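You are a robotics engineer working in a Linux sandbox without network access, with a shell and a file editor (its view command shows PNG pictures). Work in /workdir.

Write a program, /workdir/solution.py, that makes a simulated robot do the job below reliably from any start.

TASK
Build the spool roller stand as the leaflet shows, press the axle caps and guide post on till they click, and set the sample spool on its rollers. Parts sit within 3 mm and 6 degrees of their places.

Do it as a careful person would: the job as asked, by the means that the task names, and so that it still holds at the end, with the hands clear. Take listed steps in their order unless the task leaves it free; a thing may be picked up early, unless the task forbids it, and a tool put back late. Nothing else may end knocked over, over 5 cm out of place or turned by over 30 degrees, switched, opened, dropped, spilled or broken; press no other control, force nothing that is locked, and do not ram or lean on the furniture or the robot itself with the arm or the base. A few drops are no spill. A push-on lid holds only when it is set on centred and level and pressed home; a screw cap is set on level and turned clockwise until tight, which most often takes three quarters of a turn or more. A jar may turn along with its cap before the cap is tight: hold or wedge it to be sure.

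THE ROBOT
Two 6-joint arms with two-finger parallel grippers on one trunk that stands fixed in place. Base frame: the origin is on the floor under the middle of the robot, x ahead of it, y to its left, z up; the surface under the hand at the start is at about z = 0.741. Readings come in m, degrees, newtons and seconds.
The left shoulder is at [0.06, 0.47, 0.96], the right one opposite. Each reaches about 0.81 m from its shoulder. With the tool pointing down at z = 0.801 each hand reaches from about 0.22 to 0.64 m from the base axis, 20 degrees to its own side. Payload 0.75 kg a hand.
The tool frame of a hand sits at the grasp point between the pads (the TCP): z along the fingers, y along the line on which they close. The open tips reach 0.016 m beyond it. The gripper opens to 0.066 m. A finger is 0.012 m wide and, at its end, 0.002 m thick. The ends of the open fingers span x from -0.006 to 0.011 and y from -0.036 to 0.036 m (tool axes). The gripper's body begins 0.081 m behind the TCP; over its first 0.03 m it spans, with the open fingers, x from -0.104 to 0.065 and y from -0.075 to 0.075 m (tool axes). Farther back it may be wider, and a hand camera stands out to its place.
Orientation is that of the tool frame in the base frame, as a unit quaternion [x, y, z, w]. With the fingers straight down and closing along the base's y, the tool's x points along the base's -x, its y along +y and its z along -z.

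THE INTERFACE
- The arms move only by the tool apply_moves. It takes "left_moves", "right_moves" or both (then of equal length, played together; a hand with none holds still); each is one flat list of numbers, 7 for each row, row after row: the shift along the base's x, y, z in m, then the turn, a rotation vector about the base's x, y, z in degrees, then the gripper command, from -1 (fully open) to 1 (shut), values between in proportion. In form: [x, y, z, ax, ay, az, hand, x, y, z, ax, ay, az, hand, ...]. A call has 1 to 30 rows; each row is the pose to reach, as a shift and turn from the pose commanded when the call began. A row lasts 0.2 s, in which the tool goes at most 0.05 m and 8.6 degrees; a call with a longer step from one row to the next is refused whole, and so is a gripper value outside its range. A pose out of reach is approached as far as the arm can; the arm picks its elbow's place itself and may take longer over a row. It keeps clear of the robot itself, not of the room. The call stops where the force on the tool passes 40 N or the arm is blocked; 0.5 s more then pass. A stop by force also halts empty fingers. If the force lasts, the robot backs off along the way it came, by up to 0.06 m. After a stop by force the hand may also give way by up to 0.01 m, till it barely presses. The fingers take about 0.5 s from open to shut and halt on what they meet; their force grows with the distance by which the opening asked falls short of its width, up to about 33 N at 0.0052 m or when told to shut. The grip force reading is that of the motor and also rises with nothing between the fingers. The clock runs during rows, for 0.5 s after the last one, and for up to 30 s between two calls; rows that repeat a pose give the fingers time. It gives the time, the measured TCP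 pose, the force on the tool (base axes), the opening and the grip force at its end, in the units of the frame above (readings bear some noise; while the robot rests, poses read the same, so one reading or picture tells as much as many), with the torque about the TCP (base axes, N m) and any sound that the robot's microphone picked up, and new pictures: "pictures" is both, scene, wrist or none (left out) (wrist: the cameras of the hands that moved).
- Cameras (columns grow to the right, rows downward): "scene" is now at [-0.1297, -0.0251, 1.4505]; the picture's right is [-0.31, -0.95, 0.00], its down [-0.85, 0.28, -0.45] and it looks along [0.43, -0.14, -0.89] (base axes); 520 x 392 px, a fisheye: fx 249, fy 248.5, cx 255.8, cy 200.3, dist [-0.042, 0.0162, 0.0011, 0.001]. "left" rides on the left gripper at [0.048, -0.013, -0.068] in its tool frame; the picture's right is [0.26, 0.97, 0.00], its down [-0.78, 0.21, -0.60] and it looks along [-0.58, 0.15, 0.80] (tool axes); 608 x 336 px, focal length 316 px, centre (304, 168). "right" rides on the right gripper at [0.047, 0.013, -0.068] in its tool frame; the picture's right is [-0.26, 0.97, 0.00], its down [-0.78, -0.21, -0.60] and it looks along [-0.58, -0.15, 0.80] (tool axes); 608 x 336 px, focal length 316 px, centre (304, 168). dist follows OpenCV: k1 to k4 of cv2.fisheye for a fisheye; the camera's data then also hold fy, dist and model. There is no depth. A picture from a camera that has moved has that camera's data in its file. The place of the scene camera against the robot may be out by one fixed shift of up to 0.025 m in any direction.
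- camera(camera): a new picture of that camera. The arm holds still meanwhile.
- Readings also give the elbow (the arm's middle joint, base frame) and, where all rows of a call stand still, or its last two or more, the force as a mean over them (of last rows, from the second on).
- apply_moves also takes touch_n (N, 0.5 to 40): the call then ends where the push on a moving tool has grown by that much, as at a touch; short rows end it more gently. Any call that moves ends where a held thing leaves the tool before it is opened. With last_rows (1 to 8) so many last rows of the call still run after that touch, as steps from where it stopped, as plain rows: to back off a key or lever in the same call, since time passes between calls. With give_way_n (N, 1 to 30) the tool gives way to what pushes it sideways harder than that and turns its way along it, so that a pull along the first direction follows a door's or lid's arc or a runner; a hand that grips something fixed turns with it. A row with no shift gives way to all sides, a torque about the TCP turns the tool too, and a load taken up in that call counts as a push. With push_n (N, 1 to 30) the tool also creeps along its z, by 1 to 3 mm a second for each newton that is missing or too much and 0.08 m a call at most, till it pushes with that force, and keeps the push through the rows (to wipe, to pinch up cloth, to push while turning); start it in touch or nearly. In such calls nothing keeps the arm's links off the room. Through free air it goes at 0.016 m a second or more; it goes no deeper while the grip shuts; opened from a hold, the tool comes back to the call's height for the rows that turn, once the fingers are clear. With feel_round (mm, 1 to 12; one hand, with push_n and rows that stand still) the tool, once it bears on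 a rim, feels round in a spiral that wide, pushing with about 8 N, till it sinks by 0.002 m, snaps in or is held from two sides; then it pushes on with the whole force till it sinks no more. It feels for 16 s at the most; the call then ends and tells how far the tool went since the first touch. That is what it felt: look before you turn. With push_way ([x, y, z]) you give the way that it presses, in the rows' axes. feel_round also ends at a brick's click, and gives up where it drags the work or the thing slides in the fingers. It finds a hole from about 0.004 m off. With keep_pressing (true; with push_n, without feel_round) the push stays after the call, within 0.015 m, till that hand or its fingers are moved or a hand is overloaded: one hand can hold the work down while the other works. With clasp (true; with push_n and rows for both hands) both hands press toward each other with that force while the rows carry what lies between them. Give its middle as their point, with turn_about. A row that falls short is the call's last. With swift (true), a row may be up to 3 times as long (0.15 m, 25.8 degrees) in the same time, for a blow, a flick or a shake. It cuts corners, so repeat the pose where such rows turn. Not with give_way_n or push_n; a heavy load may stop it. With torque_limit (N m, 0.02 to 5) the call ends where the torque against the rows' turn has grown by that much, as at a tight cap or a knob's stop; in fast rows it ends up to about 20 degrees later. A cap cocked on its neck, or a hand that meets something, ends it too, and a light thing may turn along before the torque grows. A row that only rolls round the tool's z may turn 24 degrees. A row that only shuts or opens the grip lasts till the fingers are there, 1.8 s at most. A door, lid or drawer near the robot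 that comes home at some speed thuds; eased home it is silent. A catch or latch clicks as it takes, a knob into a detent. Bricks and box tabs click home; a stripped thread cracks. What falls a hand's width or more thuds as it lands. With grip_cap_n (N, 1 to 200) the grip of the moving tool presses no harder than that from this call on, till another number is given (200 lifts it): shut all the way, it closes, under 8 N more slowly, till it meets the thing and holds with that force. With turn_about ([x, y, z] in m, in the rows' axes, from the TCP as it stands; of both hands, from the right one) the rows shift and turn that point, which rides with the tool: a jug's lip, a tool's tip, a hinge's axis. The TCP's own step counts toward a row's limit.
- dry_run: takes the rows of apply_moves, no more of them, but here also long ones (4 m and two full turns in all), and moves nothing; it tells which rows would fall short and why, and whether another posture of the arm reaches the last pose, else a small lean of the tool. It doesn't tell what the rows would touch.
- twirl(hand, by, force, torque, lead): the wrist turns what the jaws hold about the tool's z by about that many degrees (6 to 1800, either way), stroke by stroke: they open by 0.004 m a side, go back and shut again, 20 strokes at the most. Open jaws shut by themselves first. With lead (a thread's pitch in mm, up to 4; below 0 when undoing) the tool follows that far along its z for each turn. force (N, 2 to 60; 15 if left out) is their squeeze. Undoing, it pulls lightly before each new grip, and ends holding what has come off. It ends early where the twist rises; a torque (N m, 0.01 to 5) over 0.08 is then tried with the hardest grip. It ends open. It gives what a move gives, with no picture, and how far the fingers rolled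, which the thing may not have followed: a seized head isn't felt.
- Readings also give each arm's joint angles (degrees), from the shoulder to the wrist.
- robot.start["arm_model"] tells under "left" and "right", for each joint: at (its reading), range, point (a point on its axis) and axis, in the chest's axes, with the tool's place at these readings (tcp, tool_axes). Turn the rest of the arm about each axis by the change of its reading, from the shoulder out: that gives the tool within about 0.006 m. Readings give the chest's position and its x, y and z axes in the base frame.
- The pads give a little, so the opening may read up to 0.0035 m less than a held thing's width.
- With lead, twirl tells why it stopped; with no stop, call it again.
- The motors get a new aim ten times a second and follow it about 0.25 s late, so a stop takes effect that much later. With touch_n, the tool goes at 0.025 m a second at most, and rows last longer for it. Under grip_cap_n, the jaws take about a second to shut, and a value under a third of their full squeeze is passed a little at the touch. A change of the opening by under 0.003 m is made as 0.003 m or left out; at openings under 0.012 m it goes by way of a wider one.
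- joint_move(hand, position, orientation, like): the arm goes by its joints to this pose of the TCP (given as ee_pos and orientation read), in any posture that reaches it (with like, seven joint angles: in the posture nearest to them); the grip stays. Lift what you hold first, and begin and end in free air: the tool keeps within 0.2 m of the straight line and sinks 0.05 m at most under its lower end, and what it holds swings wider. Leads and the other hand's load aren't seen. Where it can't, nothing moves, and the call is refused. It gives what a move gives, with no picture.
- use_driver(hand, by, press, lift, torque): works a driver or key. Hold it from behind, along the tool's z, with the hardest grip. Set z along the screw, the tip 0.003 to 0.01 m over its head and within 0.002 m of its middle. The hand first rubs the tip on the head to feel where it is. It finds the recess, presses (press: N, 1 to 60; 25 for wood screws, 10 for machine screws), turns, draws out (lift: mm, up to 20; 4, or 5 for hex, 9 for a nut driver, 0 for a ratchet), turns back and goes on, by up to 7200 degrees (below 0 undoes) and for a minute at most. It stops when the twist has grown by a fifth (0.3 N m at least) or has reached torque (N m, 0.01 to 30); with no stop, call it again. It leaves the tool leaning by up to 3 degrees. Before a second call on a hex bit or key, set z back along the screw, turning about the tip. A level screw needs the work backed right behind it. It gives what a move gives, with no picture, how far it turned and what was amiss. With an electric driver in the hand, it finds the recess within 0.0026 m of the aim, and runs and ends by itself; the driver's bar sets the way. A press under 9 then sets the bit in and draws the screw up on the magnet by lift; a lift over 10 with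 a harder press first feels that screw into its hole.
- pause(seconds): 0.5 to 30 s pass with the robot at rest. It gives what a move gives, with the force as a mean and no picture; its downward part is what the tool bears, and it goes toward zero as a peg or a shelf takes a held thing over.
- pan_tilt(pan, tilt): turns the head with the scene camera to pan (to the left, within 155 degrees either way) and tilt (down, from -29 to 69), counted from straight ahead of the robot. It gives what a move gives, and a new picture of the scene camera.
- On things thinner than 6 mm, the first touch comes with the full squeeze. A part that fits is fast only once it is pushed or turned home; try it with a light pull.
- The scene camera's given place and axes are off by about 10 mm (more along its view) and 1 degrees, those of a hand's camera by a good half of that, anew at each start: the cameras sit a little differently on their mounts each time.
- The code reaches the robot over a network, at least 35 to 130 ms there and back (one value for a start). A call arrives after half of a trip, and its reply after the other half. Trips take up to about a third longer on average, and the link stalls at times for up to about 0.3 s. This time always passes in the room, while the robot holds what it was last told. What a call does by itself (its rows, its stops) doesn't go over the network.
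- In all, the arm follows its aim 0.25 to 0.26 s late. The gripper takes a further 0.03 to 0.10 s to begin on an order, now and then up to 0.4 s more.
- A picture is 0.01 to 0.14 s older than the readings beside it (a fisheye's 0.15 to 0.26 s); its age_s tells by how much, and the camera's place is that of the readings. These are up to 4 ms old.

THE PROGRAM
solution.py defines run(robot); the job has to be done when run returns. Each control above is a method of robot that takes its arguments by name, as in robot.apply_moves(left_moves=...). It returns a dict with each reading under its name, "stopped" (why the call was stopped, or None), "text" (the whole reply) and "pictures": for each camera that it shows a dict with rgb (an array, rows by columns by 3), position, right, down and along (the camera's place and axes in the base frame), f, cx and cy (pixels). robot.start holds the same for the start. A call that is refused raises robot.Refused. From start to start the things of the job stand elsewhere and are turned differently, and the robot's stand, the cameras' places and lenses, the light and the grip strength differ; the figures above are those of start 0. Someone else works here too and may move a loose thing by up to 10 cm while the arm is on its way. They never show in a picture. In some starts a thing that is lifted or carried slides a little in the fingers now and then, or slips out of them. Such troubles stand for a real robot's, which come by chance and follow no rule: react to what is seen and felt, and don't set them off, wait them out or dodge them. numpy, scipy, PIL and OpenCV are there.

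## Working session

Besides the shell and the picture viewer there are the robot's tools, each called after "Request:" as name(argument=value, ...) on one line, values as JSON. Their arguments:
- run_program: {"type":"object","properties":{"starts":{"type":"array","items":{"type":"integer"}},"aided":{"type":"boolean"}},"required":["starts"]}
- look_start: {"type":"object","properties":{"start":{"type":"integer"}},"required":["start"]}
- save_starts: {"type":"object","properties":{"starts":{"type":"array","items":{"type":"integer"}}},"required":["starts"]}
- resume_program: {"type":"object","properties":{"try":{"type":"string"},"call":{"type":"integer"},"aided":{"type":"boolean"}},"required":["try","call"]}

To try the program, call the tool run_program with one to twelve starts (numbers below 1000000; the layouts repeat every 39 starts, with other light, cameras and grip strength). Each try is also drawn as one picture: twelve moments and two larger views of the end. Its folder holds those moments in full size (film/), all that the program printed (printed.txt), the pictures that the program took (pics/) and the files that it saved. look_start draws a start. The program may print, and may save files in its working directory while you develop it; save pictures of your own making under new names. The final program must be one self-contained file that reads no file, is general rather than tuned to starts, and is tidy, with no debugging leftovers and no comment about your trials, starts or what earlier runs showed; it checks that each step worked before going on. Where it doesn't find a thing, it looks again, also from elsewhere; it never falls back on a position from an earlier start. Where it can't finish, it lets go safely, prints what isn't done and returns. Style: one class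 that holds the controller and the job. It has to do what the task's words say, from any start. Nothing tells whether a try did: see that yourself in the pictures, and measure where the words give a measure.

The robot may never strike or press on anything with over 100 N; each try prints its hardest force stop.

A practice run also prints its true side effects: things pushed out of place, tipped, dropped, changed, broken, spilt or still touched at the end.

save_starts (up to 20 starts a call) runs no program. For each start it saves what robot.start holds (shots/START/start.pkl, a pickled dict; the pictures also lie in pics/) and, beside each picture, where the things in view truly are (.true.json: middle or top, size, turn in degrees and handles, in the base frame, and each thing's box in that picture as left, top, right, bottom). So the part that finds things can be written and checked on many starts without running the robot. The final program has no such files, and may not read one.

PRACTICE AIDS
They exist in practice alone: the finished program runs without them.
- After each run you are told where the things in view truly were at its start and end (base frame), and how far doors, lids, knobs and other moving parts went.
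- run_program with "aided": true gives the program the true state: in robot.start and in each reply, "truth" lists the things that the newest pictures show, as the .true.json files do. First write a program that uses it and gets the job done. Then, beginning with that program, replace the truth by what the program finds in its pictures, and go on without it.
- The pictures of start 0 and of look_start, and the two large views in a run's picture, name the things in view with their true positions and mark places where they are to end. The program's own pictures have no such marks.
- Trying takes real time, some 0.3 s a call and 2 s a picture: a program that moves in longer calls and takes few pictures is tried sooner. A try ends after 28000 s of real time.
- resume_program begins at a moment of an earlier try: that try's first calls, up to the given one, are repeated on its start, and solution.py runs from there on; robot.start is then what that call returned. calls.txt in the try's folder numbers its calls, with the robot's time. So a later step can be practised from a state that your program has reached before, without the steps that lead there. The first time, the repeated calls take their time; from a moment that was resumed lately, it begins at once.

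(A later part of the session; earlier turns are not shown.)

View /workdir/v/b.png

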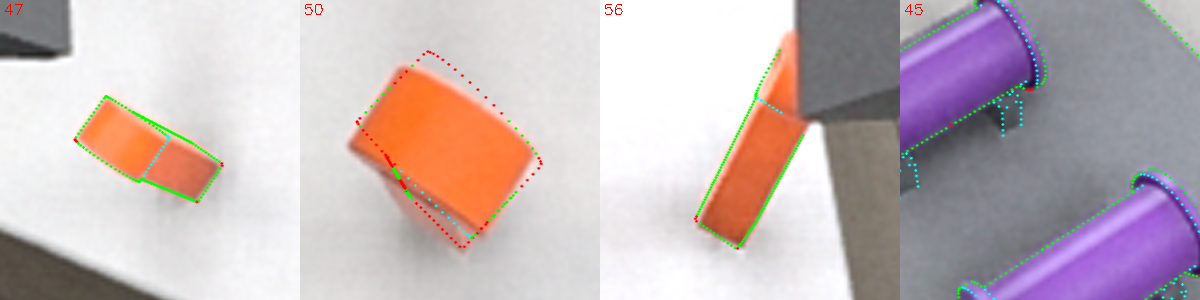

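```bash
cd /workdir && python3 - <<'E'
s=open('src/30_solids.py').read()
s=s.replace("shape = Record(solids=solids, colours","shape = Record(spacing=spacing * MM, solids=solids, colours").replace(", planes=np.vstack(planes).astype(np.float32),\n                   starts=np.cumsum([0] + [len(p) for p in planes[:-1]]), corners=np.vstack(solids))",", corners=np.vstack(solids),\n                   planes=np.vstack(planes).astype(np.float32), starts=np.cumsum([0] + [len(p) for p in planes[:-1]]))")
open('src/30_solids.py','w').write(s)
s=open('src/50_vision.py').read()
s=s.replace("""    return Record(rgb=rgb / (white + 1), camera=camera, focal=focal, centre=np.array(centre),
                  hidden=np.zeros(rgb.shape[:2], bool))""","""    rgb /= white + 1
    return Record(rgb=rgb, camera=camera, focal=focal, centre=np.array(centre), hidden=np.zeros(rgb.shape[:2], bool),
                  grain=np.median(np.abs(np.diff(rgb.mean(2)))))""")
s=s.replace("def has_colour(rgb, colour):","def has_colour(rgb, colour, strictness=1):").replace("(saturation > least)","(saturation > least * strictness)")
s=s.replace("has_colour(lines[own], colour)","has_colour(lines[own], colour, 0.6)")
s=s.replace("""    across = project(view, apply(T, points + 0.1 * MM * shape.runs[index]))[0] - project(view, apply(T, points))[0]
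    across = unit(across[:, ::-1] * [1, -1])
    beside = project(view, apply(T, points + pixel))[0] - project(view, apply(T, points))[0]
    across *= np.sign((across * beside).sum(1))[:, None]
    return Record(points=points, across=across, outer=outer, paint=shape.paint[index])""","""    here, onward, beside = project(view, apply(T, [points, points + shape.spacing * shape.runs[index], points + pixel]))[0]
    across = unit((onward - here)[:, ::-1] * [1, -1])
    across *= np.sign((across * (beside - here)).sum(1))[:, None]
    size = np.minimum(norm(onward - here, axis=1) / 2, 1) * (shape.paint[index] != 'unseen')
    return Record(points=points, across=across, size=size, outer=outer, paint=shape.paint[index])""")
s=s.replace("0.3 * (reach < 3.5)) * (edges.paint != 'unseen')","0.3 * (reach < 3.5)) * edges.size")
s=s.replace("(peaks[best] > 0.025)","(peaks[best] > max(0.025, 4 * view.grain))")
s=s.replace("""    counted = np.concatenate([edges.outer & (edges.paint != 'unseen') for _, edges, _, _ in matches])
    agreeing = (counted & (worth > 0) & (np.abs(misfit) < 1)).sum()""","""    counted = np.concatenate([edges.outer * edges.size for _, edges, _, _ in matches])
    agreeing = counted[(worth > 0) & (np.abs(misfit) < 1)].sum()""")
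open('src/50_vision.py','w').write(s)
s=open('src/72_look.py').read()
s=s.replace("(tilt / 60) ** 2","((tilt - 25) / 40) ** 2").replace("found.shown > 20","found.shown > 12").replace("found.shown > 150","found.shown > 100")
s=s.replace("""            costs -= 4 * unit((tools @ arm.mount)[:, :3, 3] - point) @ toward""","""            costs -= 6 * unit((tools @ arm.mount)[:, :3, 3] - point) @ unit(toward)""")
s=s.replace("product((0 * X, 0.4 * Y, -0.4 * Y), (0.14","product((Z, Z + 0.5 * Y, Z - 0.5 * Y), (0.14").replace("for toward in (0 * X, -0.5 * X))","for toward in (Z, Z - 0.6 * X))")
open('src/72_look.py','w').write(s)
s=open('tools/hook.py').read()
s=s.replace("{f.shown}","{f.shown:.0f}")
open('tools/hook.py','w').write(s)
E
cat > tools/refit.py <<'E'
exec(open('/workdir/tools/replay.py').read()); L=load(sys.argv[1])
for i in sys.argv[2:]:
    b,t,V,F=restore(L,int(i)); f=b.match(t,V,F['guess'],*F['a'],**F['k']); print(i,t.kind.name,f'{f.support:.2f}/{f.shown:.0f}',gap(F['pose'],f.pose)/U)
E
python3 tools/refit.py 021 41 42 43 44 45 46 47 50 56; ./build.sh; grep -v sfit runs/fake12_/ev.txt | grep -A22 "mount 4" | tail -9| cut -c1-150
```

```text
41 axle rack 0.41/482 [ 0.26 -0.02  0.08 -0.   -0.07  0.  ]
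42 axle rack 0.77/522 [-0.03 -0.    0.01  0.   -0.01  0.  ]
43 bearing rack 0.58/171 [ 0.02 -0.06  0.03 -0.04  0.   -0.13]
44 bearing rack 0.83/328 [-0.03  0.05 -0.03 -0.07  0.05  0.  ]
45 bearing rack 0.58/404 [ 0.04  0.07 -0.07 -0.01 -0.01  0.02]
46 bearing rack 0.95/441 [ 0.03 -0.01 -0.09 -0.02  0.01  0.  ]
47 guide post 0.97/48 [ 0.11 -0.06  0.02 -0.03 -0.07 -0.55]
50 guide post 0.95/63 [-1.19  0.71  0.01  0.1   0.1  11.4 ]
56 guide post 0.97/46 [ 0.13  0.1  -0.   -0.01 -0.03 -0.82]
 241  461.8 fit 123 recheck base 1.00/7 d [-0.2 -0.2  0.2 -0.   0.1  0. ] err[ 0.1 -0.4 -0.1] yaw -90/-90 tilt 0
 241  461.8 > refind base
 241  461.8 > find base
 297  580.6 PRINT r views in (nearby, self.overviews()) for view in views), rests=None)
    ~~~~~~~~~^^^^^^^^^^^^^^^^^^^^^^^^^^^^^^^^^^^^^^^^^^^^^^^^^^^^^^^^^^^^^^^^^^^^^^^^^^^^^^^^^^^^^
  File "/workdir/tools/hook.py", line 46, in f
    ev('>', n, *[x.kind.name if hasattr(x, 'kind') else x.side if hasattr(x, 'side') else x for x in a if isinstance(x, (Record, int, float))]); r = f
                                                                                                                                                     ~
  File "/tmp/all.py", line 965, in find
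```

Request:
run_program(starts=[12], aided=true)

```text
start 12: the program ran to its end; ended at 674 s after 292 calls; force stops 0; side effects: none; picture: runs/022_start12/film.png
truly, at the start (base frame, m): roller stand base middle [0.444, -0.046, 0.757], turned -107.0 degrees; blue bearing middle [0.413, 0.212, 0.764], turned -160.0 degrees; blue bearing middle [0.438, 0.145, 0.764], turned -160.0 degrees; blue bearing middle [0.474, 0.235, 0.764], turned -160.0 degrees; blue bearing middle [0.499, 0.167, 0.764], turned -160.0 degrees; flanged roller middle [0.552, 0.225, 0.766], turned -160.0 degrees; flanged roller middle [0.618, 0.249, 0.766], turned -160.0 degrees; steel axle middle [0.392, -0.245, 0.762], turned -6.0 degrees; steel axle middle [0.445, -0.249, 0.762], turned -6.0 degrees; small sample spool middle [0.553, -0.254, 0.818], turned -4.0 degrees; filament guide post middle [0.284, -0.068, 0.778], turned -107.0 degrees; bearing rack middle [0.524, 0.215, 0.755], turned -70.0 degrees; axle rack middle [0.5, -0.25, 0.754], turned -94.0 degrees; planet gear middle [0.507, -0.426, 0.757], turned -86.0 degrees
truly, at the end (base frame, m): roller stand base middle [0.439, 0.04, 0.757], turned -90.0 degrees; blue bearing middle [0.499, 0.076, 0.768], turned 0.0 degrees; blue bearing middle [0.499, 0.004, 0.768], turned 0.0 degrees; flanged roller middle [0.552, 0.224, 0.766], turned 21.0 degrees; flanged roller middle [0.618, 0.249, 0.766], turned -159.0 degrees; steel axle middle [0.392, -0.245, 0.762], turned -6.0 degrees; steel axle middle [0.445, -0.249, 0.762], turned -6.0 degrees; small sample spool middle [0.553, -0.254, 0.818], turned -4.0 degrees; black axle cap middle [0.334, 0.092, 0.753], turned 75.0 degrees; black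 axle cap middle [0.333, 0.035, 0.753], turned 94.0 degrees; filament guide post middle [0.284, -0.068, 0.778], turned -107.0 degrees; ring gear middle [0.4, -0.526, 0.756], turned -93.0 degrees; planet gear middle [0.528, -0.503, 0.757], turned -93.0 degrees; planet gear middle [0.507, -0.426, 0.757], turned -86.0 degrees; planet carrier middle [0.557, -0.602, 0.754], turned -63.0 degrees; planet gear middle [0.586, -0.446, 0.757], turned -79.0 degrees
EXC RuntimeError('the bearing is nowhere to be seen') ['build:1295', 'mount:1226', 'pick:1119', 'refind:973', 'find:966']
292 calls 69 pics 673.6 s; real 458
```

```bash
cd /workdir && grep -v sfit runs/022_start12/ev.txt | tail -n +9 | cut -c1-140 | sed 's/  */ /g' | head -70
```

```text
 102 279.7 > move_to_spot base
 102 279.7 > pick base base
 106 298.7 fit 162 recheck base 0.99/228 d [-0.1 -0.2 -0.2 0.1 -0. -0.1] err[2.1 1.6 0.6] yaw -107/-107.0 tilt 0
 106 298.7 > close_on right base
 115 311.5 width 32.2 grasp err [ 0.2 0.3 -0. -0.2 0.3 -0.3]
 120 317.8 fit 163 recheck base 0.94/195 d [-0.5 0.1 0.5 -0. 0.2 0.2] err[2.3 1.1 1. ] yaw -90/-90.0 tilt 0
 126 326.4 > release right
 133 335.6 fit 164 recheck base 1.00/323 d [ 1.3 0.6 0.3 0.1 0.1 -0. ] err[2.3 1.6 1.1] yaw -90/-90.0 tilt 0
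 133 335.6 > calibrate_arms 0.2 0.08 4
 159 438.4 cal 0.7451464398415664 [ 0.23 -0.06 -0.05 -0.01 -0.04 2.82] [-0.4 0.05 0.01 1.29 -0.77 1.52] err[2.2 1.6 1.1] yaw -90/-90.
 159 438.4 > mount 0
 159 438.4 > pick bearing bearing
 163 451.2 fit 189 recheck bearing rack 0.78/380 d [-0.2 -0. -0.2 -0.1 -0.3 0. ] err[1.3 2. 0.9] yaw -70/-70.0 tilt 0
 163 451.2 fit 190 recheck bearing 0.54/58 d [-0.2 -0.2 0.5 -0. -0. -0.8] err[1.1 1.4 0.9] yaw 110/-160.0 tilt 90
 163 451.2 > close_on left bearing
 179 473.6 width 6.2 grasp err [ 0.3 -0.2 -1.2 -0. 0.1 0.4]
 182 477.8 > line_up left bearing
 187 491.1 fit 191 recheck base 1.00/127 d [ 0.1 0. 0. 0.1 -0.2 0.1] err[2.3 1.6 1.2] yaw -90/-90.0 tilt 0
 187 491.1 fit 192 recheck bearing 0.65/26 d [-0.5 0.3 0.9 -0.2 1. 0.1] err[2.2 2.2 0.5] yaw -90/2.0 tilt 89
 197 505.0 > release left
 202 510.5 fit 193 recheck base 1.00/150 d [-0.4 0.3 0. -0.1 -0. 0.1] err[1.9 0.9 1.2] yaw -90/-90.0 tilt 0
 202 510.5 fit 194 recheck bearing 0.59/77 d [-0.3 -0. 0.3 0.4 0.1 -0. ] err[1.7 1.2 1.7] yaw -90/0.0 tilt 90
 202 510.5 > mount 1
 202 510.5 > pick bearing bearing
 205 521.3 fit 195 recheck bearing rack 0.74/322 d [ 0.4 -0.8 -0. -0.1 -0.1 -0. ] err[1.6 1.1 0.9] yaw -70/-70.0 tilt 0
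 205 521.3 fit 196 recheck bearing 0.58/79 d [-0.2 -0.1 0.6 -0. 0. 0.2] err[1.3 1.2 0.6] yaw 111/19.0 tilt 90
 205 521.3 > close_on left bearing
 212 531.1 width 6.4 grasp err [-0.3 -0.4 0. 0.1 0.3 -0.4]
 215 535.2 > line_up left bearing
 217 537.8 fit 197 recheck base 0.97/99 d [-0.2 0.3 -0.3 0. -0.1 0. ] err[1.7 1.2 0.9] yaw -90/-90.0 tilt 0
 217 537.8 fit 198 recheck bearing 0.71/26 d [ 0.8 -0.3 -0.7 -0.4 1.2 -0.1] err[ 3. 1.6 -0.5] yaw 90/1.0 tilt 90
 234 561.5 > line_up left bearing
 236 562.9 fit 199 recheck base 0.93/107 d [ 0. 0. -0.8 0. -0.5 -0. ] err[1.7 1.2 0.1] yaw -90/-90.0 tilt 0
 236 562.9 fit 200 recheck bearing 0.59/27 d [ 0.1 0.1 -0.1 -0.2 0.6 -0.4] err[ 2.5 2. -0.5] yaw 90/3.0 tilt 91
 248 579.6 > release left
 253 585.1 fit 201 recheck base 0.94/122 d [ 0.4 0.4 -0.4 -0.1 -0.1 -0.2] err[ 2.1 1.6 -0.3] yaw -90/-90.0 tilt 0
 253 585.1 fit 202 recheck bearing 0.55/57 d [-0.9 0.7 -0.7 -2.3 0. -3.7] err[ 0.8 2.3 -0.1] yaw 86/0.0 tilt 90
 253 585.1 > mount 2
 253 585.1 > pick bearing bearing
 255 587.8 fit 203 recheck bearing rack 0.85/274 d [ 0.2 -0.2 0.1 -0. 0.1 0.5] err[1.8 1.9 1. ] yaw -69/-69.0 tilt 0
 255 587.8 fit 204 recheck bearing 0.48/61 d [-2.5 -1. 0. -0. -0. 0.6] err[-0.3 1. 0.9] yaw 111/-153.0 tilt 90
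 255 587.8 fit 205 recheck bearing 0.49/61 d [-2.5 -1. 0. -0. -0. 0.6] err[-0.3 1. 0.9] yaw 111/-153.0 tilt 90
 255 587.8 > refind bearing
 255 587.8 > find bearing
 292 673.6 PRINT EXC RuntimeError('the bearing is nowhere to be seen') ['build:1295', 'mount:1226', 'pick:1119', 'refind:973', 'find:966']
 292 673.6 PRINT 292 calls 69 pics 673.6 s; real 458
```

```bash
cd /workdir && cat > tools/drv.py <<'E'
exec(open('/workdir/tools/replay.py').read()); L=load(sys.argv[1])
for n,h,free,q0,q,q1,play,push,aim,who,F,w in L['drv']:
    if int(sys.argv[2])<=n<=int(sys.argv[3]):
        tip=lambda q:forward(h,q)@pose(FINGERTIPS); f=lambda v,d=1:' '.join(f'{x:.{d}f}' for x in v)
        print(n,h[0],'' if free else 'C','mv',f(gap(tip(q0),tip(q))[:3]/MM,0),'| err',f((gap(tip(q),tip(q1))/U)[:6 if 'o' in sys.argv[4:] else 3]),*(['| dq',f((q-q0)[:5]/DEG),'| eq',f((q1-q)[:5]/DEG*100,0)] if 'j' in sys.argv[4:] else []),*(['| push',f(push,0),'F',f(F,0),f'w {w*1000:.1f}'] if 'f' in sys.argv[4:] else []))
E
python3 tools/drv.py 022 163 181 j; python3 tools/drv.py 022 218 234 j; python3 tools/fits.py 022 4 4 330x330 190 192 194 204 196 198 202 200
```

```text
164 l  mv -0 0 -11 | err 0.4 -0.3 1.0 | dq 0.0 1.2 0.0 -0.1 -0.7 | eq 2 -28 31 -4 -43
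165 l  mv -1 1 -12 | err -3.7 3.1 -1.6 | dq 0.0 0.9 0.9 -0.0 -1.7 | eq -2 -11 57 5 43
166 l  mv 3 -3 -9 | err -0.7 0.7 -0.9 | dq 0.0 1.1 0.0 -0.1 -1.9 | eq -3 11 -1 9 18
167 l  mv 1 -1 1 | err 3.7 -3.5 12.0 | dq 0.0 -0.1 0.0 -0.1 -0.2 | eq -7 -139 3 10 -31
168 l  mv -4 3 -12 | err -0.1 -0.1 -1.1 | dq 0.1 1.4 0.0 -0.1 0.3 | eq -5 5 16 10 -29
169 l  mv 0 0 -7 | err 0.5 -0.4 0.8 | dq 0.0 0.9 0.0 -0.0 -0.7 | eq -2 -8 -2 5 -7
170 l  mv -0 0 -8 | err 0.1 -0.3 0.3 | dq 0.0 0.9 0.0 -0.1 -0.6 | eq -5 -1 -4 9 1
171 l  mv -0 0 -2 | err -0.7 0.4 -0.9 | dq 0.0 0.3 0.0 -0.1 -0.2 | eq -5 9 1 9 9
172 l  mv 1 -0 1 | err 1.2 -1.5 3.8 | dq 0.1 -0.1 0.0 -0.1 -0.1 | eq 2 -47 5 -17 -18
173 l  mv -1 2 -4 | err -1.1 1.5 -2.0 | dq -0.0 0.4 0.0 0.2 0.1 | eq 1 23 -0 11 28
174 l  mv 1 -2 2 | err -0.8 -0.5 1.0 | dq -0.0 -0.2 0.0 -0.1 -0.3 | eq -3 -9 -4 -19 24
175 l  mv 1 0 -1 | err -0.2 -0.0 -1.4 | dq 0.0 0.1 0.0 0.2 -0.2 | eq -0 17 -0 -2 -11
176 l  mv 0 0 1 | err 0.0 0.3 1.4 | dq 0.0 -0.2 0.0 0.0 0.1 | eq -1 -13 -6 10 26
177 l  mv -0 -0 -1 | err 0.8 -0.6 -0.8 | dq 0.0 0.2 0.0 -0.1 -0.2 | eq 0 7 3 3 -37
178 l  mv -1 1 1 | err -0.6 0.6 -0.2 | dq -0.0 -0.1 0.0 -0.0 0.3 | eq -0 0 3 4 17
180 l C mv -0 0 4 | err -0.2 -0.1 -0.0 | dq 0.0 -0.5 0.0 -0.0 0.4 | eq 1 1 -1 -8 3
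181 l C mv 0 -0 14 | err 0.7 -1.1 1.7 | dq 0.0 -1.6 0.0 -0.0 1.3 | eq 1 -19 -2 -15 -14
218 l  mv -3 3 -11 | err -0.3 0.4 -0.7 | dq -0.4 0.8 0.9 1.7 -0.6 | eq -1 -5 27 14 -23
219 l  mv 0 -0 -2 | err -0.5 0.7 -0.4 | dq 0.0 0.2 0.0 0.0 -0.2 | eq 1 2 1 -4 20
220 l  mv 1 -1 -1 | err -0.9 1.0 -1.9 | dq -0.0 0.2 0.0 0.1 -0.4 | eq -2 22 -13 -6 41
221 l  mv 1 -1 2 | err 0.3 -1.5 0.4 | dq 0.0 -0.2 0.0 0.0 -0.3 | eq -3 16 -41 -21 13
222 l  mv -0 1 -0 | err 0.4 -1.8 -0.2 | dq 0.0 0.0 0.0 0.1 0.3 | eq -2 12 -18 -18 -27
223 l  mv -0 2 0 | err 1.8 -1.1 3.3 | dq 0.0 -0.0 0.0 0.1 0.5 | eq 1 -19 -18 22 -9
224 l  mv -2 1 -3 | err 0.6 -0.8 1.3 | dq -0.0 0.3 0.0 -0.3 0.3 | eq -0 -11 -0 4 -19
225 l  mv -1 1 -1 | err -0.8 0.6 -1.0 | dq 0.0 0.1 0.0 -0.0 0.2 | eq 0 18 -25 -23 49
226 l  mv 1 -0 1 | err 0.9 -3.1 2.2 | dq 0.0 -0.5 1.0 0.5 -1.3 | eq -4 -12 -15 -19 -48
227 l  mv -1 3 -2 | err 0.8 -1.3 0.7 | dq 0.0 0.2 0.0 0.1 0.6 | eq -1 -3 -1 7 -37
228 l  mv -1 1 -1 | err -0.9 1.0 -1.4 | dq 0.0 0.0 0.0 -0.1 0.4 | eq -1 9 5 -2 23
229 l  mv 1 -1 1 | err 0.1 -0.0 0.7 | dq 0.0 -0.1 0.0 0.0 -0.3 | eq -2 1 -16 3 22
230 l C mv -0 0 -7 | err 0.7 -0.4 2.0 | dq 0.0 0.8 0.0 0.1 -0.6 | eq -0 -17 -3 8 0
231 l C mv -1 0 -7 | err 0.7 -0.6 1.6 | dq 0.0 0.7 0.0 0.1 -0.4 | eq -2 -13 -0 13 -12
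232 l C mv -1 1 -6 | err 1.7 -0.6 3.2 | dq 0.0 0.6 0.0 0.0 -0.3 | eq 3 -27 -2 25 -15
233 l C mv -1 0 9 | err 0.7 0.5 -0.1 | dq -0.0 -1.0 0.0 -0.5 1.1 | eq -1 7 -4 35 4
234 l C mv -2 -0 10 | err -0.4 0.4 -1.0 | dq -0.0 -1.1 0.0 -0.8 1.0 | eq 2 8 0 -9 8
```

View /workdir/v/a.png

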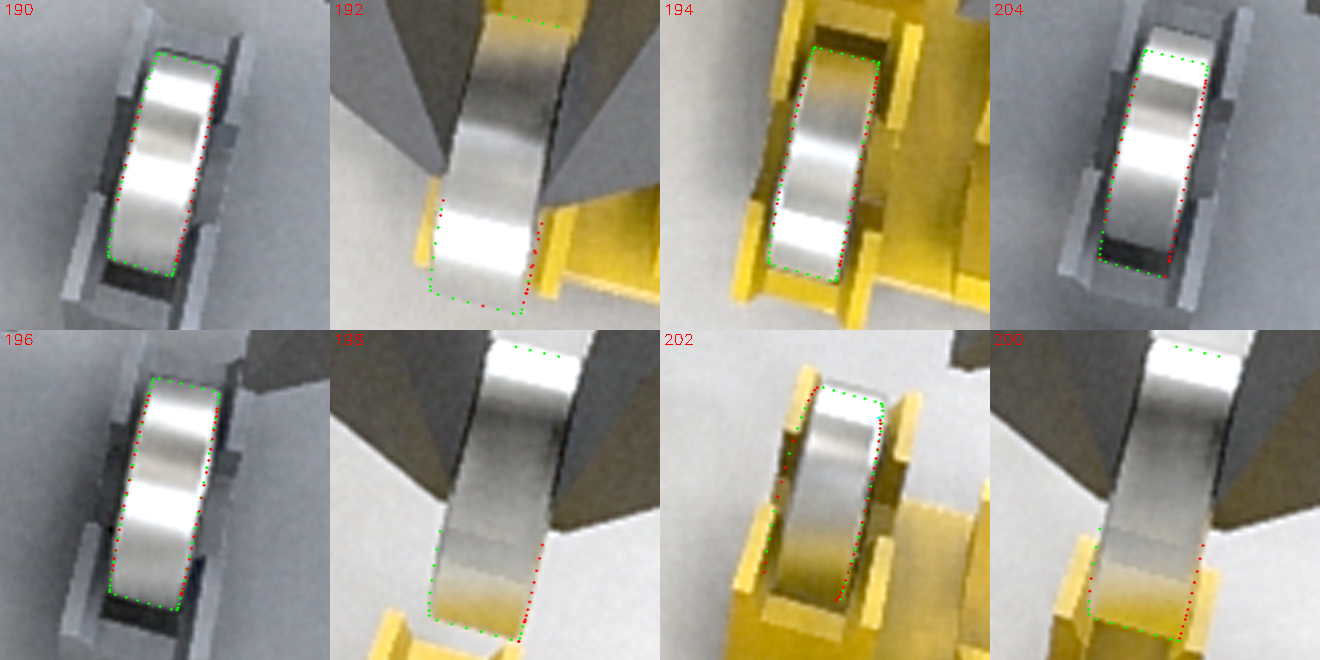

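```bash
cd /workdir && cat tools/e3.py | cut -c1-220; ls runs | tr '\n' ' '; cat > /tmp/t.py <<'E'
exec(open('/workdir/tools/replay.py').read()); L=load('022')
for n,h,free,q0,q,q1,play,push,aim,who,F,w in L['drv']:
    if h=='left' and (160<n<172 or 216<n<230): print(n,(q/DEG)[[1,2,4]].round(),'lag',((aim+sag(h,q1)-q1)/DEG),'bias',(play[:,0]/DEG)[[1,2,4]],'fr',(play[:,1]/DEG)[[1,2,4]])
E
python3 /tmp/t.py
```

```text
def run(robot):
    m=Mini(robot); rng=np.random.default_rng(1)
    T={h:pose(SHOULDER[h]+[.6,-.2*np.sign(SHOULDER[h][1]),0.0],-Y*.4)@DOWN for h in HANDS}
    m.go(**T)
    def at(h,d=(0,0,0),r=0): return inverse(h,pose(np.array(d)*MM)@T[h]@pose(turn=Z*r*DEG))
    for var in 'ABCDEFGHIJ':
        for i in range(12):
            s=(-1)**i; d=np.array([0,0,2*s-4.])+rng.uniform(-1,1,3); kw={}
            rows={'A':[((0,0,.02*s),0)],'B':[((0,0,0),.5*s)],'D':[(d,0)]*4,'E':[(d+[0,0,.02*k],0) for k in range(6)],'I':[(d,r) for r in (0,3,-3,3,-3,0)],'J':[((0,0,2*s-4.),0)]}.get(var,[(d,0)])
            if var=='G': kw=dict(touch_n=40)
            if var=='H': kw=dict(swift=True)
            if var=='F':
                for h in HANDS: m.sync(h,forward(h,at(h,d)))
                m.log.append((var,dict(m.cmd),m.last))
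            else: m.send({h:[at(h,*r) for r in rows] for h in HANDS},var,**kw)
    m.save()
003_start4 004_start4 005_start4 006_start21 008_start176 009_start176 010_start7 011_start31 011_start36 011_start7 012_start31 012_start46 012_start7 013_start7 014_start1 014_start2 014_start3 015_start1 015_start2 016_start2 016_start4 017_start2 018_start12 018_start24 018_start3 018_start4 019_start0 020_start12 021_start12 022_start12 fake12_ 162 [38. 78. 64.] lag [-0.29  3.49  0.9  -0.   -0.14 -0.59] bias [ 2.08  1.47 -0.06] fr [1.4  0.58 0.09]
164 [38. 78. 64.] lag [ 0.12  3.76  1.16  0.12  0.29 -0.  ] bias [2.25 1.47 0.19] fr [1.42 0.58 0.06]
165 [39. 79. 62.] lag [-0.07  3.77  1.48  0.07 -0.3   0.16] bias [ 2.32  1.15 -0.06] fr [1.42 0.39 0.07]
166 [40. 80. 60.] lag [ 0.15  3.62  1.16 -0.01 -0.31 -0.01] bias [ 2.25  1.15 -0.17] fr [1.42 0.39 0.07]
167 [40. 80. 60.] lag [ 0.2   2.19  1.15 -0.07  0.08 -0.14] bias [ 2.75  1.15 -0.01] fr [1.02 0.39 0.07]
168 [40. 80. 60.] lag [ 0.23  3.73  0.99 -0.12  0.35  0.43] bias [2.73 1.15 0.14] fr [1.02 0.39 0.19]
169 [41. 80. 59.] lag [ 0.22  3.82  1.17 -0.13  0.03  0.46] bias [2.77 1.15 0.18] fr [1.02 0.39 0.17]
170 [42. 80. 58.] lag [ 0.26  3.8   1.19 -0.2  -0.    0.24] bias [2.77 1.15 0.17] fr [1.02 0.39 0.17]
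171 [42. 80. 58.] lag [ 0.29  3.7   1.14 -0.25 -0.09 -0.34] bias [2.73 1.15 0.13] fr [1.02 0.39 0.18]
218 [47. 68. 51.] lag [-0.24  4.11  1.16 -0.12  0.1   0.06] bias [3.29 0.76 0.14] fr [0.84 0.44 0.05]
219 [47. 69. 51.] lag [-0.03  4.08  0.74 -0.03 -0.12 -0.05] bias [3.28 0.76 0.03] fr [0.84 0.44 0.05]
220 [47. 69. 51.] lag [ 0.01  3.87  0.88  0.01 -0.44 -0.12] bias [ 3.16  0.76 -0.19] fr [0.84 0.44 0.06]
221 [47. 69. 51.] lag [ 0.24  2.15  1.16  0.12 -0.37 -0.22] bias [ 3.08  0.76 -0.25] fr [0.89 0.44 0.06]
222 [47. 68. 51.] lag [0.25 3.84 0.92 0.17 0.07 0.08] bias [ 3.03  0.76 -0.12] fr [0.87 0.44 0.14]
223 [47. 68. 51.] lag [-0.    2.33  0.93 -0.12  0.11  0.02] bias [ 3.12  0.76 -0.07] fr [0.84 0.44 0.15]
224 [48. 68. 52.] lag [ 0.01  4.05  0.75 -0.21  0.26 -0.15] bias [3.18 0.76 0.01] fr [0.86 0.44 0.16]
225 [48. 68. 52.] lag [ 0.    3.83  1.    0.03 -0.32  0.13] bias [ 3.09  0.76 -0.22] fr [0.85 0.44 0.15]
226 [47. 69. 51.] lag [ 0.05  2.34  1.35  0.23  0.12 -0.19] bias [3.16 0.88 0.04] fr [0.83 0.45 0.07]
227 [47. 68. 51.] lag [0.25 4.   0.87 0.09 0.48 0.11] bias [3.17 0.88 0.22] fr [0.84 0.45 0.11]
228 [47. 68. 51.] lag [ 0.03  3.89  0.81 -0.02  0.1  -0.13] bias [3.13 0.88 0.11] fr [0.83 0.45 0.1 ]
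229 [47. 68. 51.] lag [ 0.04  2.26  1.03  0.1  -0.21 -0.25] bias [3.12 0.88 0.01] fr [0.83 0.45 0.12]
```

```bash
cd /workdir && cat > /tmp/t.py <<'E'
exec(open('/workdir/tools/replay.py').read()); L=load('022'); prev=None
for n,h,free,q0,q,q1,play,push,aim,who,F,w in L['drv']:
    if h=='left' and (abs(q-q0)[:5]>1*DEG).all():
        a=q1-sag(h,q1)+np.sign(q-q0)*np.radians([.25,.75,.45,.1,.08,.3]); print(n,(gap(forward(h,aim),forward(h,a))/U).round(1),round(norm(gap(forward(h,q0),forward(h,q))[:3])/MM))
print(L['calls'][170][2]['text'][:600])
E
python3 /tmp/t.py
```

```text
17 [-1.8  0.8 21.  -1.8 -2.7  0.1] 255
22 [ 3.7 -4.9 34.1 -3.1 -2.5 -0.1] 62
24 [ 1.4 -1.5 42.8 -4.5 -2.   0.1] 86
28 [ 2.4 -2.  29.3 -2.8 -2.1  0. ] 93
31 [ 1.7 -1.8 33.9 -2.4 -4.   0.1] 140
33 [ 0.6 -2.6 27.4 -3.5 -0.9 -0.3] 180
35 [ 3.4 -0.  13.3 -0.6 -2.6  0.1] 392
57 [-2.   0.  22.6 -2.  -3.   0.1] 260
59 [ 3.6 -0.7 12.3 -0.6 -2.6  0. ] 258
65 [ 3.6 -1.6 26.6 -1.7 -3.2  0. ] 223
67 [ 0.4  0.3 14.4 -0.4 -3.1 -0.2] 233
69 [ 3.1 -0.2 12.2 -0.5 -2.4  0.1] 44
73 [ 0.4  1.4 20.2 -1.7 -2.7  0.2] 183
75 [ 3.4 -0.5 13.2 -0.3 -2.4 -0. ] 181
81 [ 9.  -8.7 19.5 -2.4 -2.1 -0. ] 318
85 [ 9.2 -3.9 25.  -1.2 -3.1  0. ] 18
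87 [ 3.2 -0.7 12.1 -0.6 -2.6 -0. ] 314
93 [-0.9  1.5 32.2 -2.7 -2.3  0.1] 376
95 [ 3.1  0.1 14.  -0.6 -2.5 -0.1] 376
99 [ 1.5  1.3 15.6  0.4 -2.9 -0.1] 131
103 [ 3.5 -0.4 14.  -0.5 -2.4 -0.1] 384
135 [ 6.3 -5.  36.  -2.8 -3.  -0.1] 409
138 [ 5.7 -6.1 33.3 -2.6 -2.8 -0.3] 43
142 [ 6.6 -6.1 27.8 -2.  -2.7 -0.2] 40
144 [ 5.7 -7.5 33.9 -3.4 -2.   0.1] 61
146 [ 3.9 -0.2 13.6 -0.6 -2.5 -0.3] 440
185 [ 5.7 -9.  43.8 -4.  -2.5  0.2] 145
204 [ 7.8 -5.5 24.3 -1.9 -2.5  0.1] 215
254 [ 9.5 -7.3 37.9 -2.3 -3.8 -0.1] 96
256 [ 2.7 -0.7 31.2 -1.8 -3.4  0.1] 132
259 [ 3.7 -1.5 29.5 -2.4 -3.3 -0.1] 51
261 [-1.8  2.1 24.3 -2.  -3.3 -0.1] 140
263 [ 1.5  0.4 12.9 -0.4 -2.4  0. ] 258
267 [ 1.4 -0.6 12.8 -0.4 -2.4 -0.2] 48
269 [ 2.   0.5 13.8 -0.6 -2.4  0.1] 42
273 [-0.5  0.8 20.  -1.8 -2.8  0. ] 183
277 [ 0.1  0.4 17.7  0.6 -3.3 -0.2] 489
279 [ 2.8  0.7 14.2 -0.5 -2.6  0. ] 132
288 [ 1.1 -0.3 17.  -1.4 -2.7  0.2] 131
290 [ 2.8 -0.8 14.1 -0.5 -2.5 -0.1] 131
time: 462.6
left_ee_pos: [0.4402, 0.1467, 0.7843]
left_orientation: [-0.19, 0.982, 0.004, 0.001]
left_contact_force: [-2.5, 3.0, 2.2]
left_wrist_torque: [0.07, -0.02, -0.08]
left_grip_width: 0.0161
left_grip_force: 0.1
left_joint angles: [40.5, 42.1, 0.0, 79.9, -0.4, 58.3, 62.6]
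left_elbow: [0.246, 0.311, 1.1429]
right_ee_pos: [0.3297, -0.4236, 1.0326]
right_orientation: [-0.018, 1.0, -0.016, -0.02]
right_contact_force: [4.3, 1.7, 1.7]
right_wrist_torque: [0.06, -0.01, -0.03]
right_grip_width: 0.066
right_grip_force: 0.0
right_joint angles: [10.9, -14.1, 0.0, 110.5, -1.5, 86.2, 8.9]
right_elbo
```

```bash
cd /workdir && wc -l src/*.py tools/*.py && cat src/10_head.py src/20_arm.py
```

```text
    73 src/10_head.py
    84 src/20_arm.py
    91 src/30_solids.py
   133 src/40_parts.py
   237 src/50_vision.py
    85 src/60_plan.py
   146 src/70_control.py
   205 src/72_look.py
   190 src/74_handle.py
    57 src/76_job.py
    29 tools/an1.py
    17 tools/an2.py
    15 tools/an3.py
    24 tools/an4.py
    14 tools/an5.py
    17 tools/an6.py
    12 tools/crop.py
    59 tools/dev.py
     5 tools/drv.py
    26 tools/e1.py
    22 tools/e2.py
    16 tools/e3.py
    29 tools/e4.py
    69 tools/exlib.py
    54 tools/fake.py
    25 tools/feas.py
    40 tools/feas2.py
    26 tools/fit_finger.py
    43 tools/fit_parts.py
    68 tools/fitbase.py
     7 tools/fits.py
    64 tools/hook.py
    12 tools/lay.py
     9 tools/lay2.py
    35 tools/mini.py
    13 tools/mkviews.py
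    14 tools/mock.py
    33 tools/models_dev.py
    14 tools/mont.py
    11 tools/pics.py
     3 tools/refit.py
    34 tools/replay.py
    16 tools/t_detect.py
    85 tools/vis0.py
  2261 total
"""Builds the spool roller stand with two arms.

The hand cameras fit solid models of the parts to their pictures, so every grasp and every
insertion is aimed by what the hand sees, not by what its motors read. Lengths are in metres and
angles in radians; the solid models are written in millimetres.
"""
from functools import cache
from itertools import product, tee
from types import SimpleNamespace as Record

import cv2
import numpy as np
from numpy.linalg import inv, norm
from scipy.linalg import block_diag
from scipy.spatial.transform import Rotation

MM = 0.001
DEG = np.pi / 180
X, Y, Z = np.eye(3)
HANDS = ('left', 'right')


# ---------------------------------------------------------------- poses

def pose(shift=(0, 0, 0), turn=(0, 0, 0)):
    """The 4 x 4 matrix of a rotation vector followed by a shift."""
    T = np.eye(4)
    T[:3, :3] = cv2.Rodrigues(np.array(turn, float))[0]
    T[:3, 3] = shift
    return T


def nudge(step):
    """The pose of six numbers: a shift and a rotation vector."""
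    return pose(step[:3], step[3:])


def twist(T):
    """The shift and rotation vector of a pose."""
    return np.r_[T[:3, 3], Rotation.from_matrix(T[:3, :3]).as_rotvec()]


def apply(T, points):
    return np.asarray(points) @ T[:3, :3].T + T[:3, 3]


def gap(A, B):
    """Shift and turn that lead from pose A to pose B, in the axes that both are given in."""
    return np.r_[B[:3, 3] - A[:3, 3], twist(B @ inv(A))[3:]]


def moved(T, step):
    """Pose T shifted, and turned about its own origin, in the axes that it is given in."""
    result = pose(turn=step[3:]) @ T
    result[:3, 3] = T[:3, 3] + step[:3]
    return result


def frame(origin, z, y):
    """The pose with this z axis whose y axis lies nearest to the given one."""
    x = unit(np.cross(y, z))
    return np.vstack([np.c_[x, np.cross(unit(z), x), unit(z), origin], [0, 0, 0, 1]])


def turns(axis, count):
    """So many evenly spaced turns about an axis."""
    return np.array([pose(turn=axis * 2 * np.pi * k / count) for k in range(count)])


def unit(v):
    return v / (norm(v, axis=-1, keepdims=True) + 1e-12)


# ---------------------------------------------------------------- the arms

SHOULDER = {'left': np.array([0.06, 0.47, 0.96]), 'right': np.array([0.06, -0.47, 0.96])}
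LINKS = np.array([[0, 0, 0], [0, 0, 0], [0.05955, 0, 0.3], [0, 0, 0.3], [0, 0, 0], [0, 0, 0]])
AXES = np.array([Z, Y, Y, Z, Y, Z])
TOOL_LENGTH = 0.19974
JOINT_SIGNS = {'left': np.array([-1, 1, 1, -1, 1, -1]), 'right': np.ones(6)}
JOINT_LOW = np.radians([-120, -80, 30, -130, 14, -168])
JOINT_HIGH = np.radians([120, 66, 165, 130, 122, 168])
STIFFNESS = np.array([1.25, 4.7, 3.8, 1.2, 1.85, 0.25]) / DEG
FRICTION = np.radians([0.3, 0.62, 0.5, 0.1, 0.08, 0.3])


def chain(side, q):
    """The frames of the six joints and of the tool."""
    frames, T = [], pose(SHOULDER[side])
    for link, axis, angle in zip(LINKS, AXES, q):
        T = T @ pose(link, axis * angle)
        frames.append(T)
    return np.array(frames + [T @ pose(Z * TOOL_LENGTH)])


def forward(side, q):
    return chain(side, q)[6]


def jacobian(side, q, point):
    """The shift and turn that each joint gives to a point that rides with the tool."""
    frames = chain(side, q)[:6]
    axes = np.einsum('jab,jb->ja', frames[:, :3, :3], AXES)
    return np.hstack([np.cross(axes, point - frames[:, :3, 3]), axes]).T


def sag(side, q):
    """How far the arm's own weight bends each joint."""
    frames = chain(side, q)
    limbs = [unit(frames[2, :3, 3] - frames[1, :3, 3]), frames[2, :3, 2], frames[6, :3, 2]]
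    moments = [[0, 16, 0, 0, 0, 0], [0, 7.5, 7.5, 0, 0, 0], [0, 0.65, 0.65, 0.65, 0.65, 0]]
    return (np.cross(limbs, -Z) @ jacobian(side, q, 0)[3:] * moments).sum(0) / STIFFNESS


def inverse(side, T):
    """Joint angles, elbow up and wrist unflipped, for a tool pose or an array of them."""
    wrist = T[..., :3, 3] - TOOL_LENGTH * T[..., :3, 2] - SHOULDER[side]
    upper, lower, span = norm(LINKS[2]), norm(LINKS[3]), norm(wrist, axis=-1)
    crook = np.arctan2(LINKS[2, 0], LINKS[2, 2])
    waist = np.arctan2(wrist[..., 1], wrist[..., 0])
    shoulder = np.arccos(wrist[..., 2] / span) - crook - np.arccos(
        np.clip((span ** 2 + upper ** 2 - lower ** 2) / (2 * span * upper), -1, 1))
    elbow = crook + np.arccos(np.clip((span ** 2 - upper ** 2 - lower ** 2) / (2 * upper * lower), -1, 1))
    pitch = shoulder + elbow
    forearm = np.stack([np.cos(waist) * np.sin(pitch), np.sin(waist) * np.sin(pitch), np.cos(pitch)], -1)
    hinge = np.stack([-np.sin(waist), np.cos(waist), 0 * waist], -1)
    R = np.stack([np.cross(hinge, forearm), hinge, forearm], -2) @ T[..., :3, :3]
    return np.stack([waist, shoulder, elbow, np.arctan2(R[..., 1, 2], R[..., 0, 2]),
                     np.arccos(np.clip(R[..., 2, 2], -1, 1)), np.arctan2(R[..., 2, 1], -R[..., 2, 0])], -1)


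def strain(side, T):
    """How awkward tool poses are: stretched, leaning or near a joint's end. Infinite out of reach."""
    q = inverse(side, T)
    leeway = np.minimum(q - JOINT_LOW, JOINT_HIGH - q).min(-1)
    cramps = [(70 * DEG - q[..., 2]) / (28 * DEG), 1.5 - q[..., 4] / (20 * DEG), 1.5 - leeway / (8 * DEG)]
    cost = (np.maximum(cramps, 0) ** 2).sum(0) + 0.05 * (q[..., 3] ** 2 + q[..., 5] ** 2) + 2 * (1 + T[..., 2, 2])
    return np.where(leeway > 0, cost, np.inf)


def row_count(side, a, b):
    """How many rows of a moderate length lead from one set of joint angles to another."""
    tools = [forward(side, q) for q in np.linspace(a, b, 7)]
    steps = np.array([gap(T, U) for T, U in zip(tools, tools[1:])]).reshape(6, 2, 3)
    return 6 * (norm(steps, axis=2) / [40 * MM, 7.5 * DEG]).max()


def read_joints(side, reply):
    """The joint readings, sharpened by the finer reading of the tool's pose."""
    q = np.radians(np.delete(reply[side + '_joint angles'], 2)) * JOINT_SIGNS[side]
    tool = pose(reply[side + '_ee_pos'], Rotation.from_quat(reply[side + '_orientation']).as_rotvec())
    weight = np.repeat([1 / (0.07 * MM), 1 / (0.05 * DEG)], 3)
    rows = np.vstack([jacobian(side, q, tool[:3, 3]) * weight[:, None], np.eye(6) / (0.035 * DEG)])
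    misfit = np.r_[gap(forward(side, q), tool) * weight, np.zeros(6)]
    return q + np.linalg.lstsq(rows, misfit, rcond=None)[0]
```

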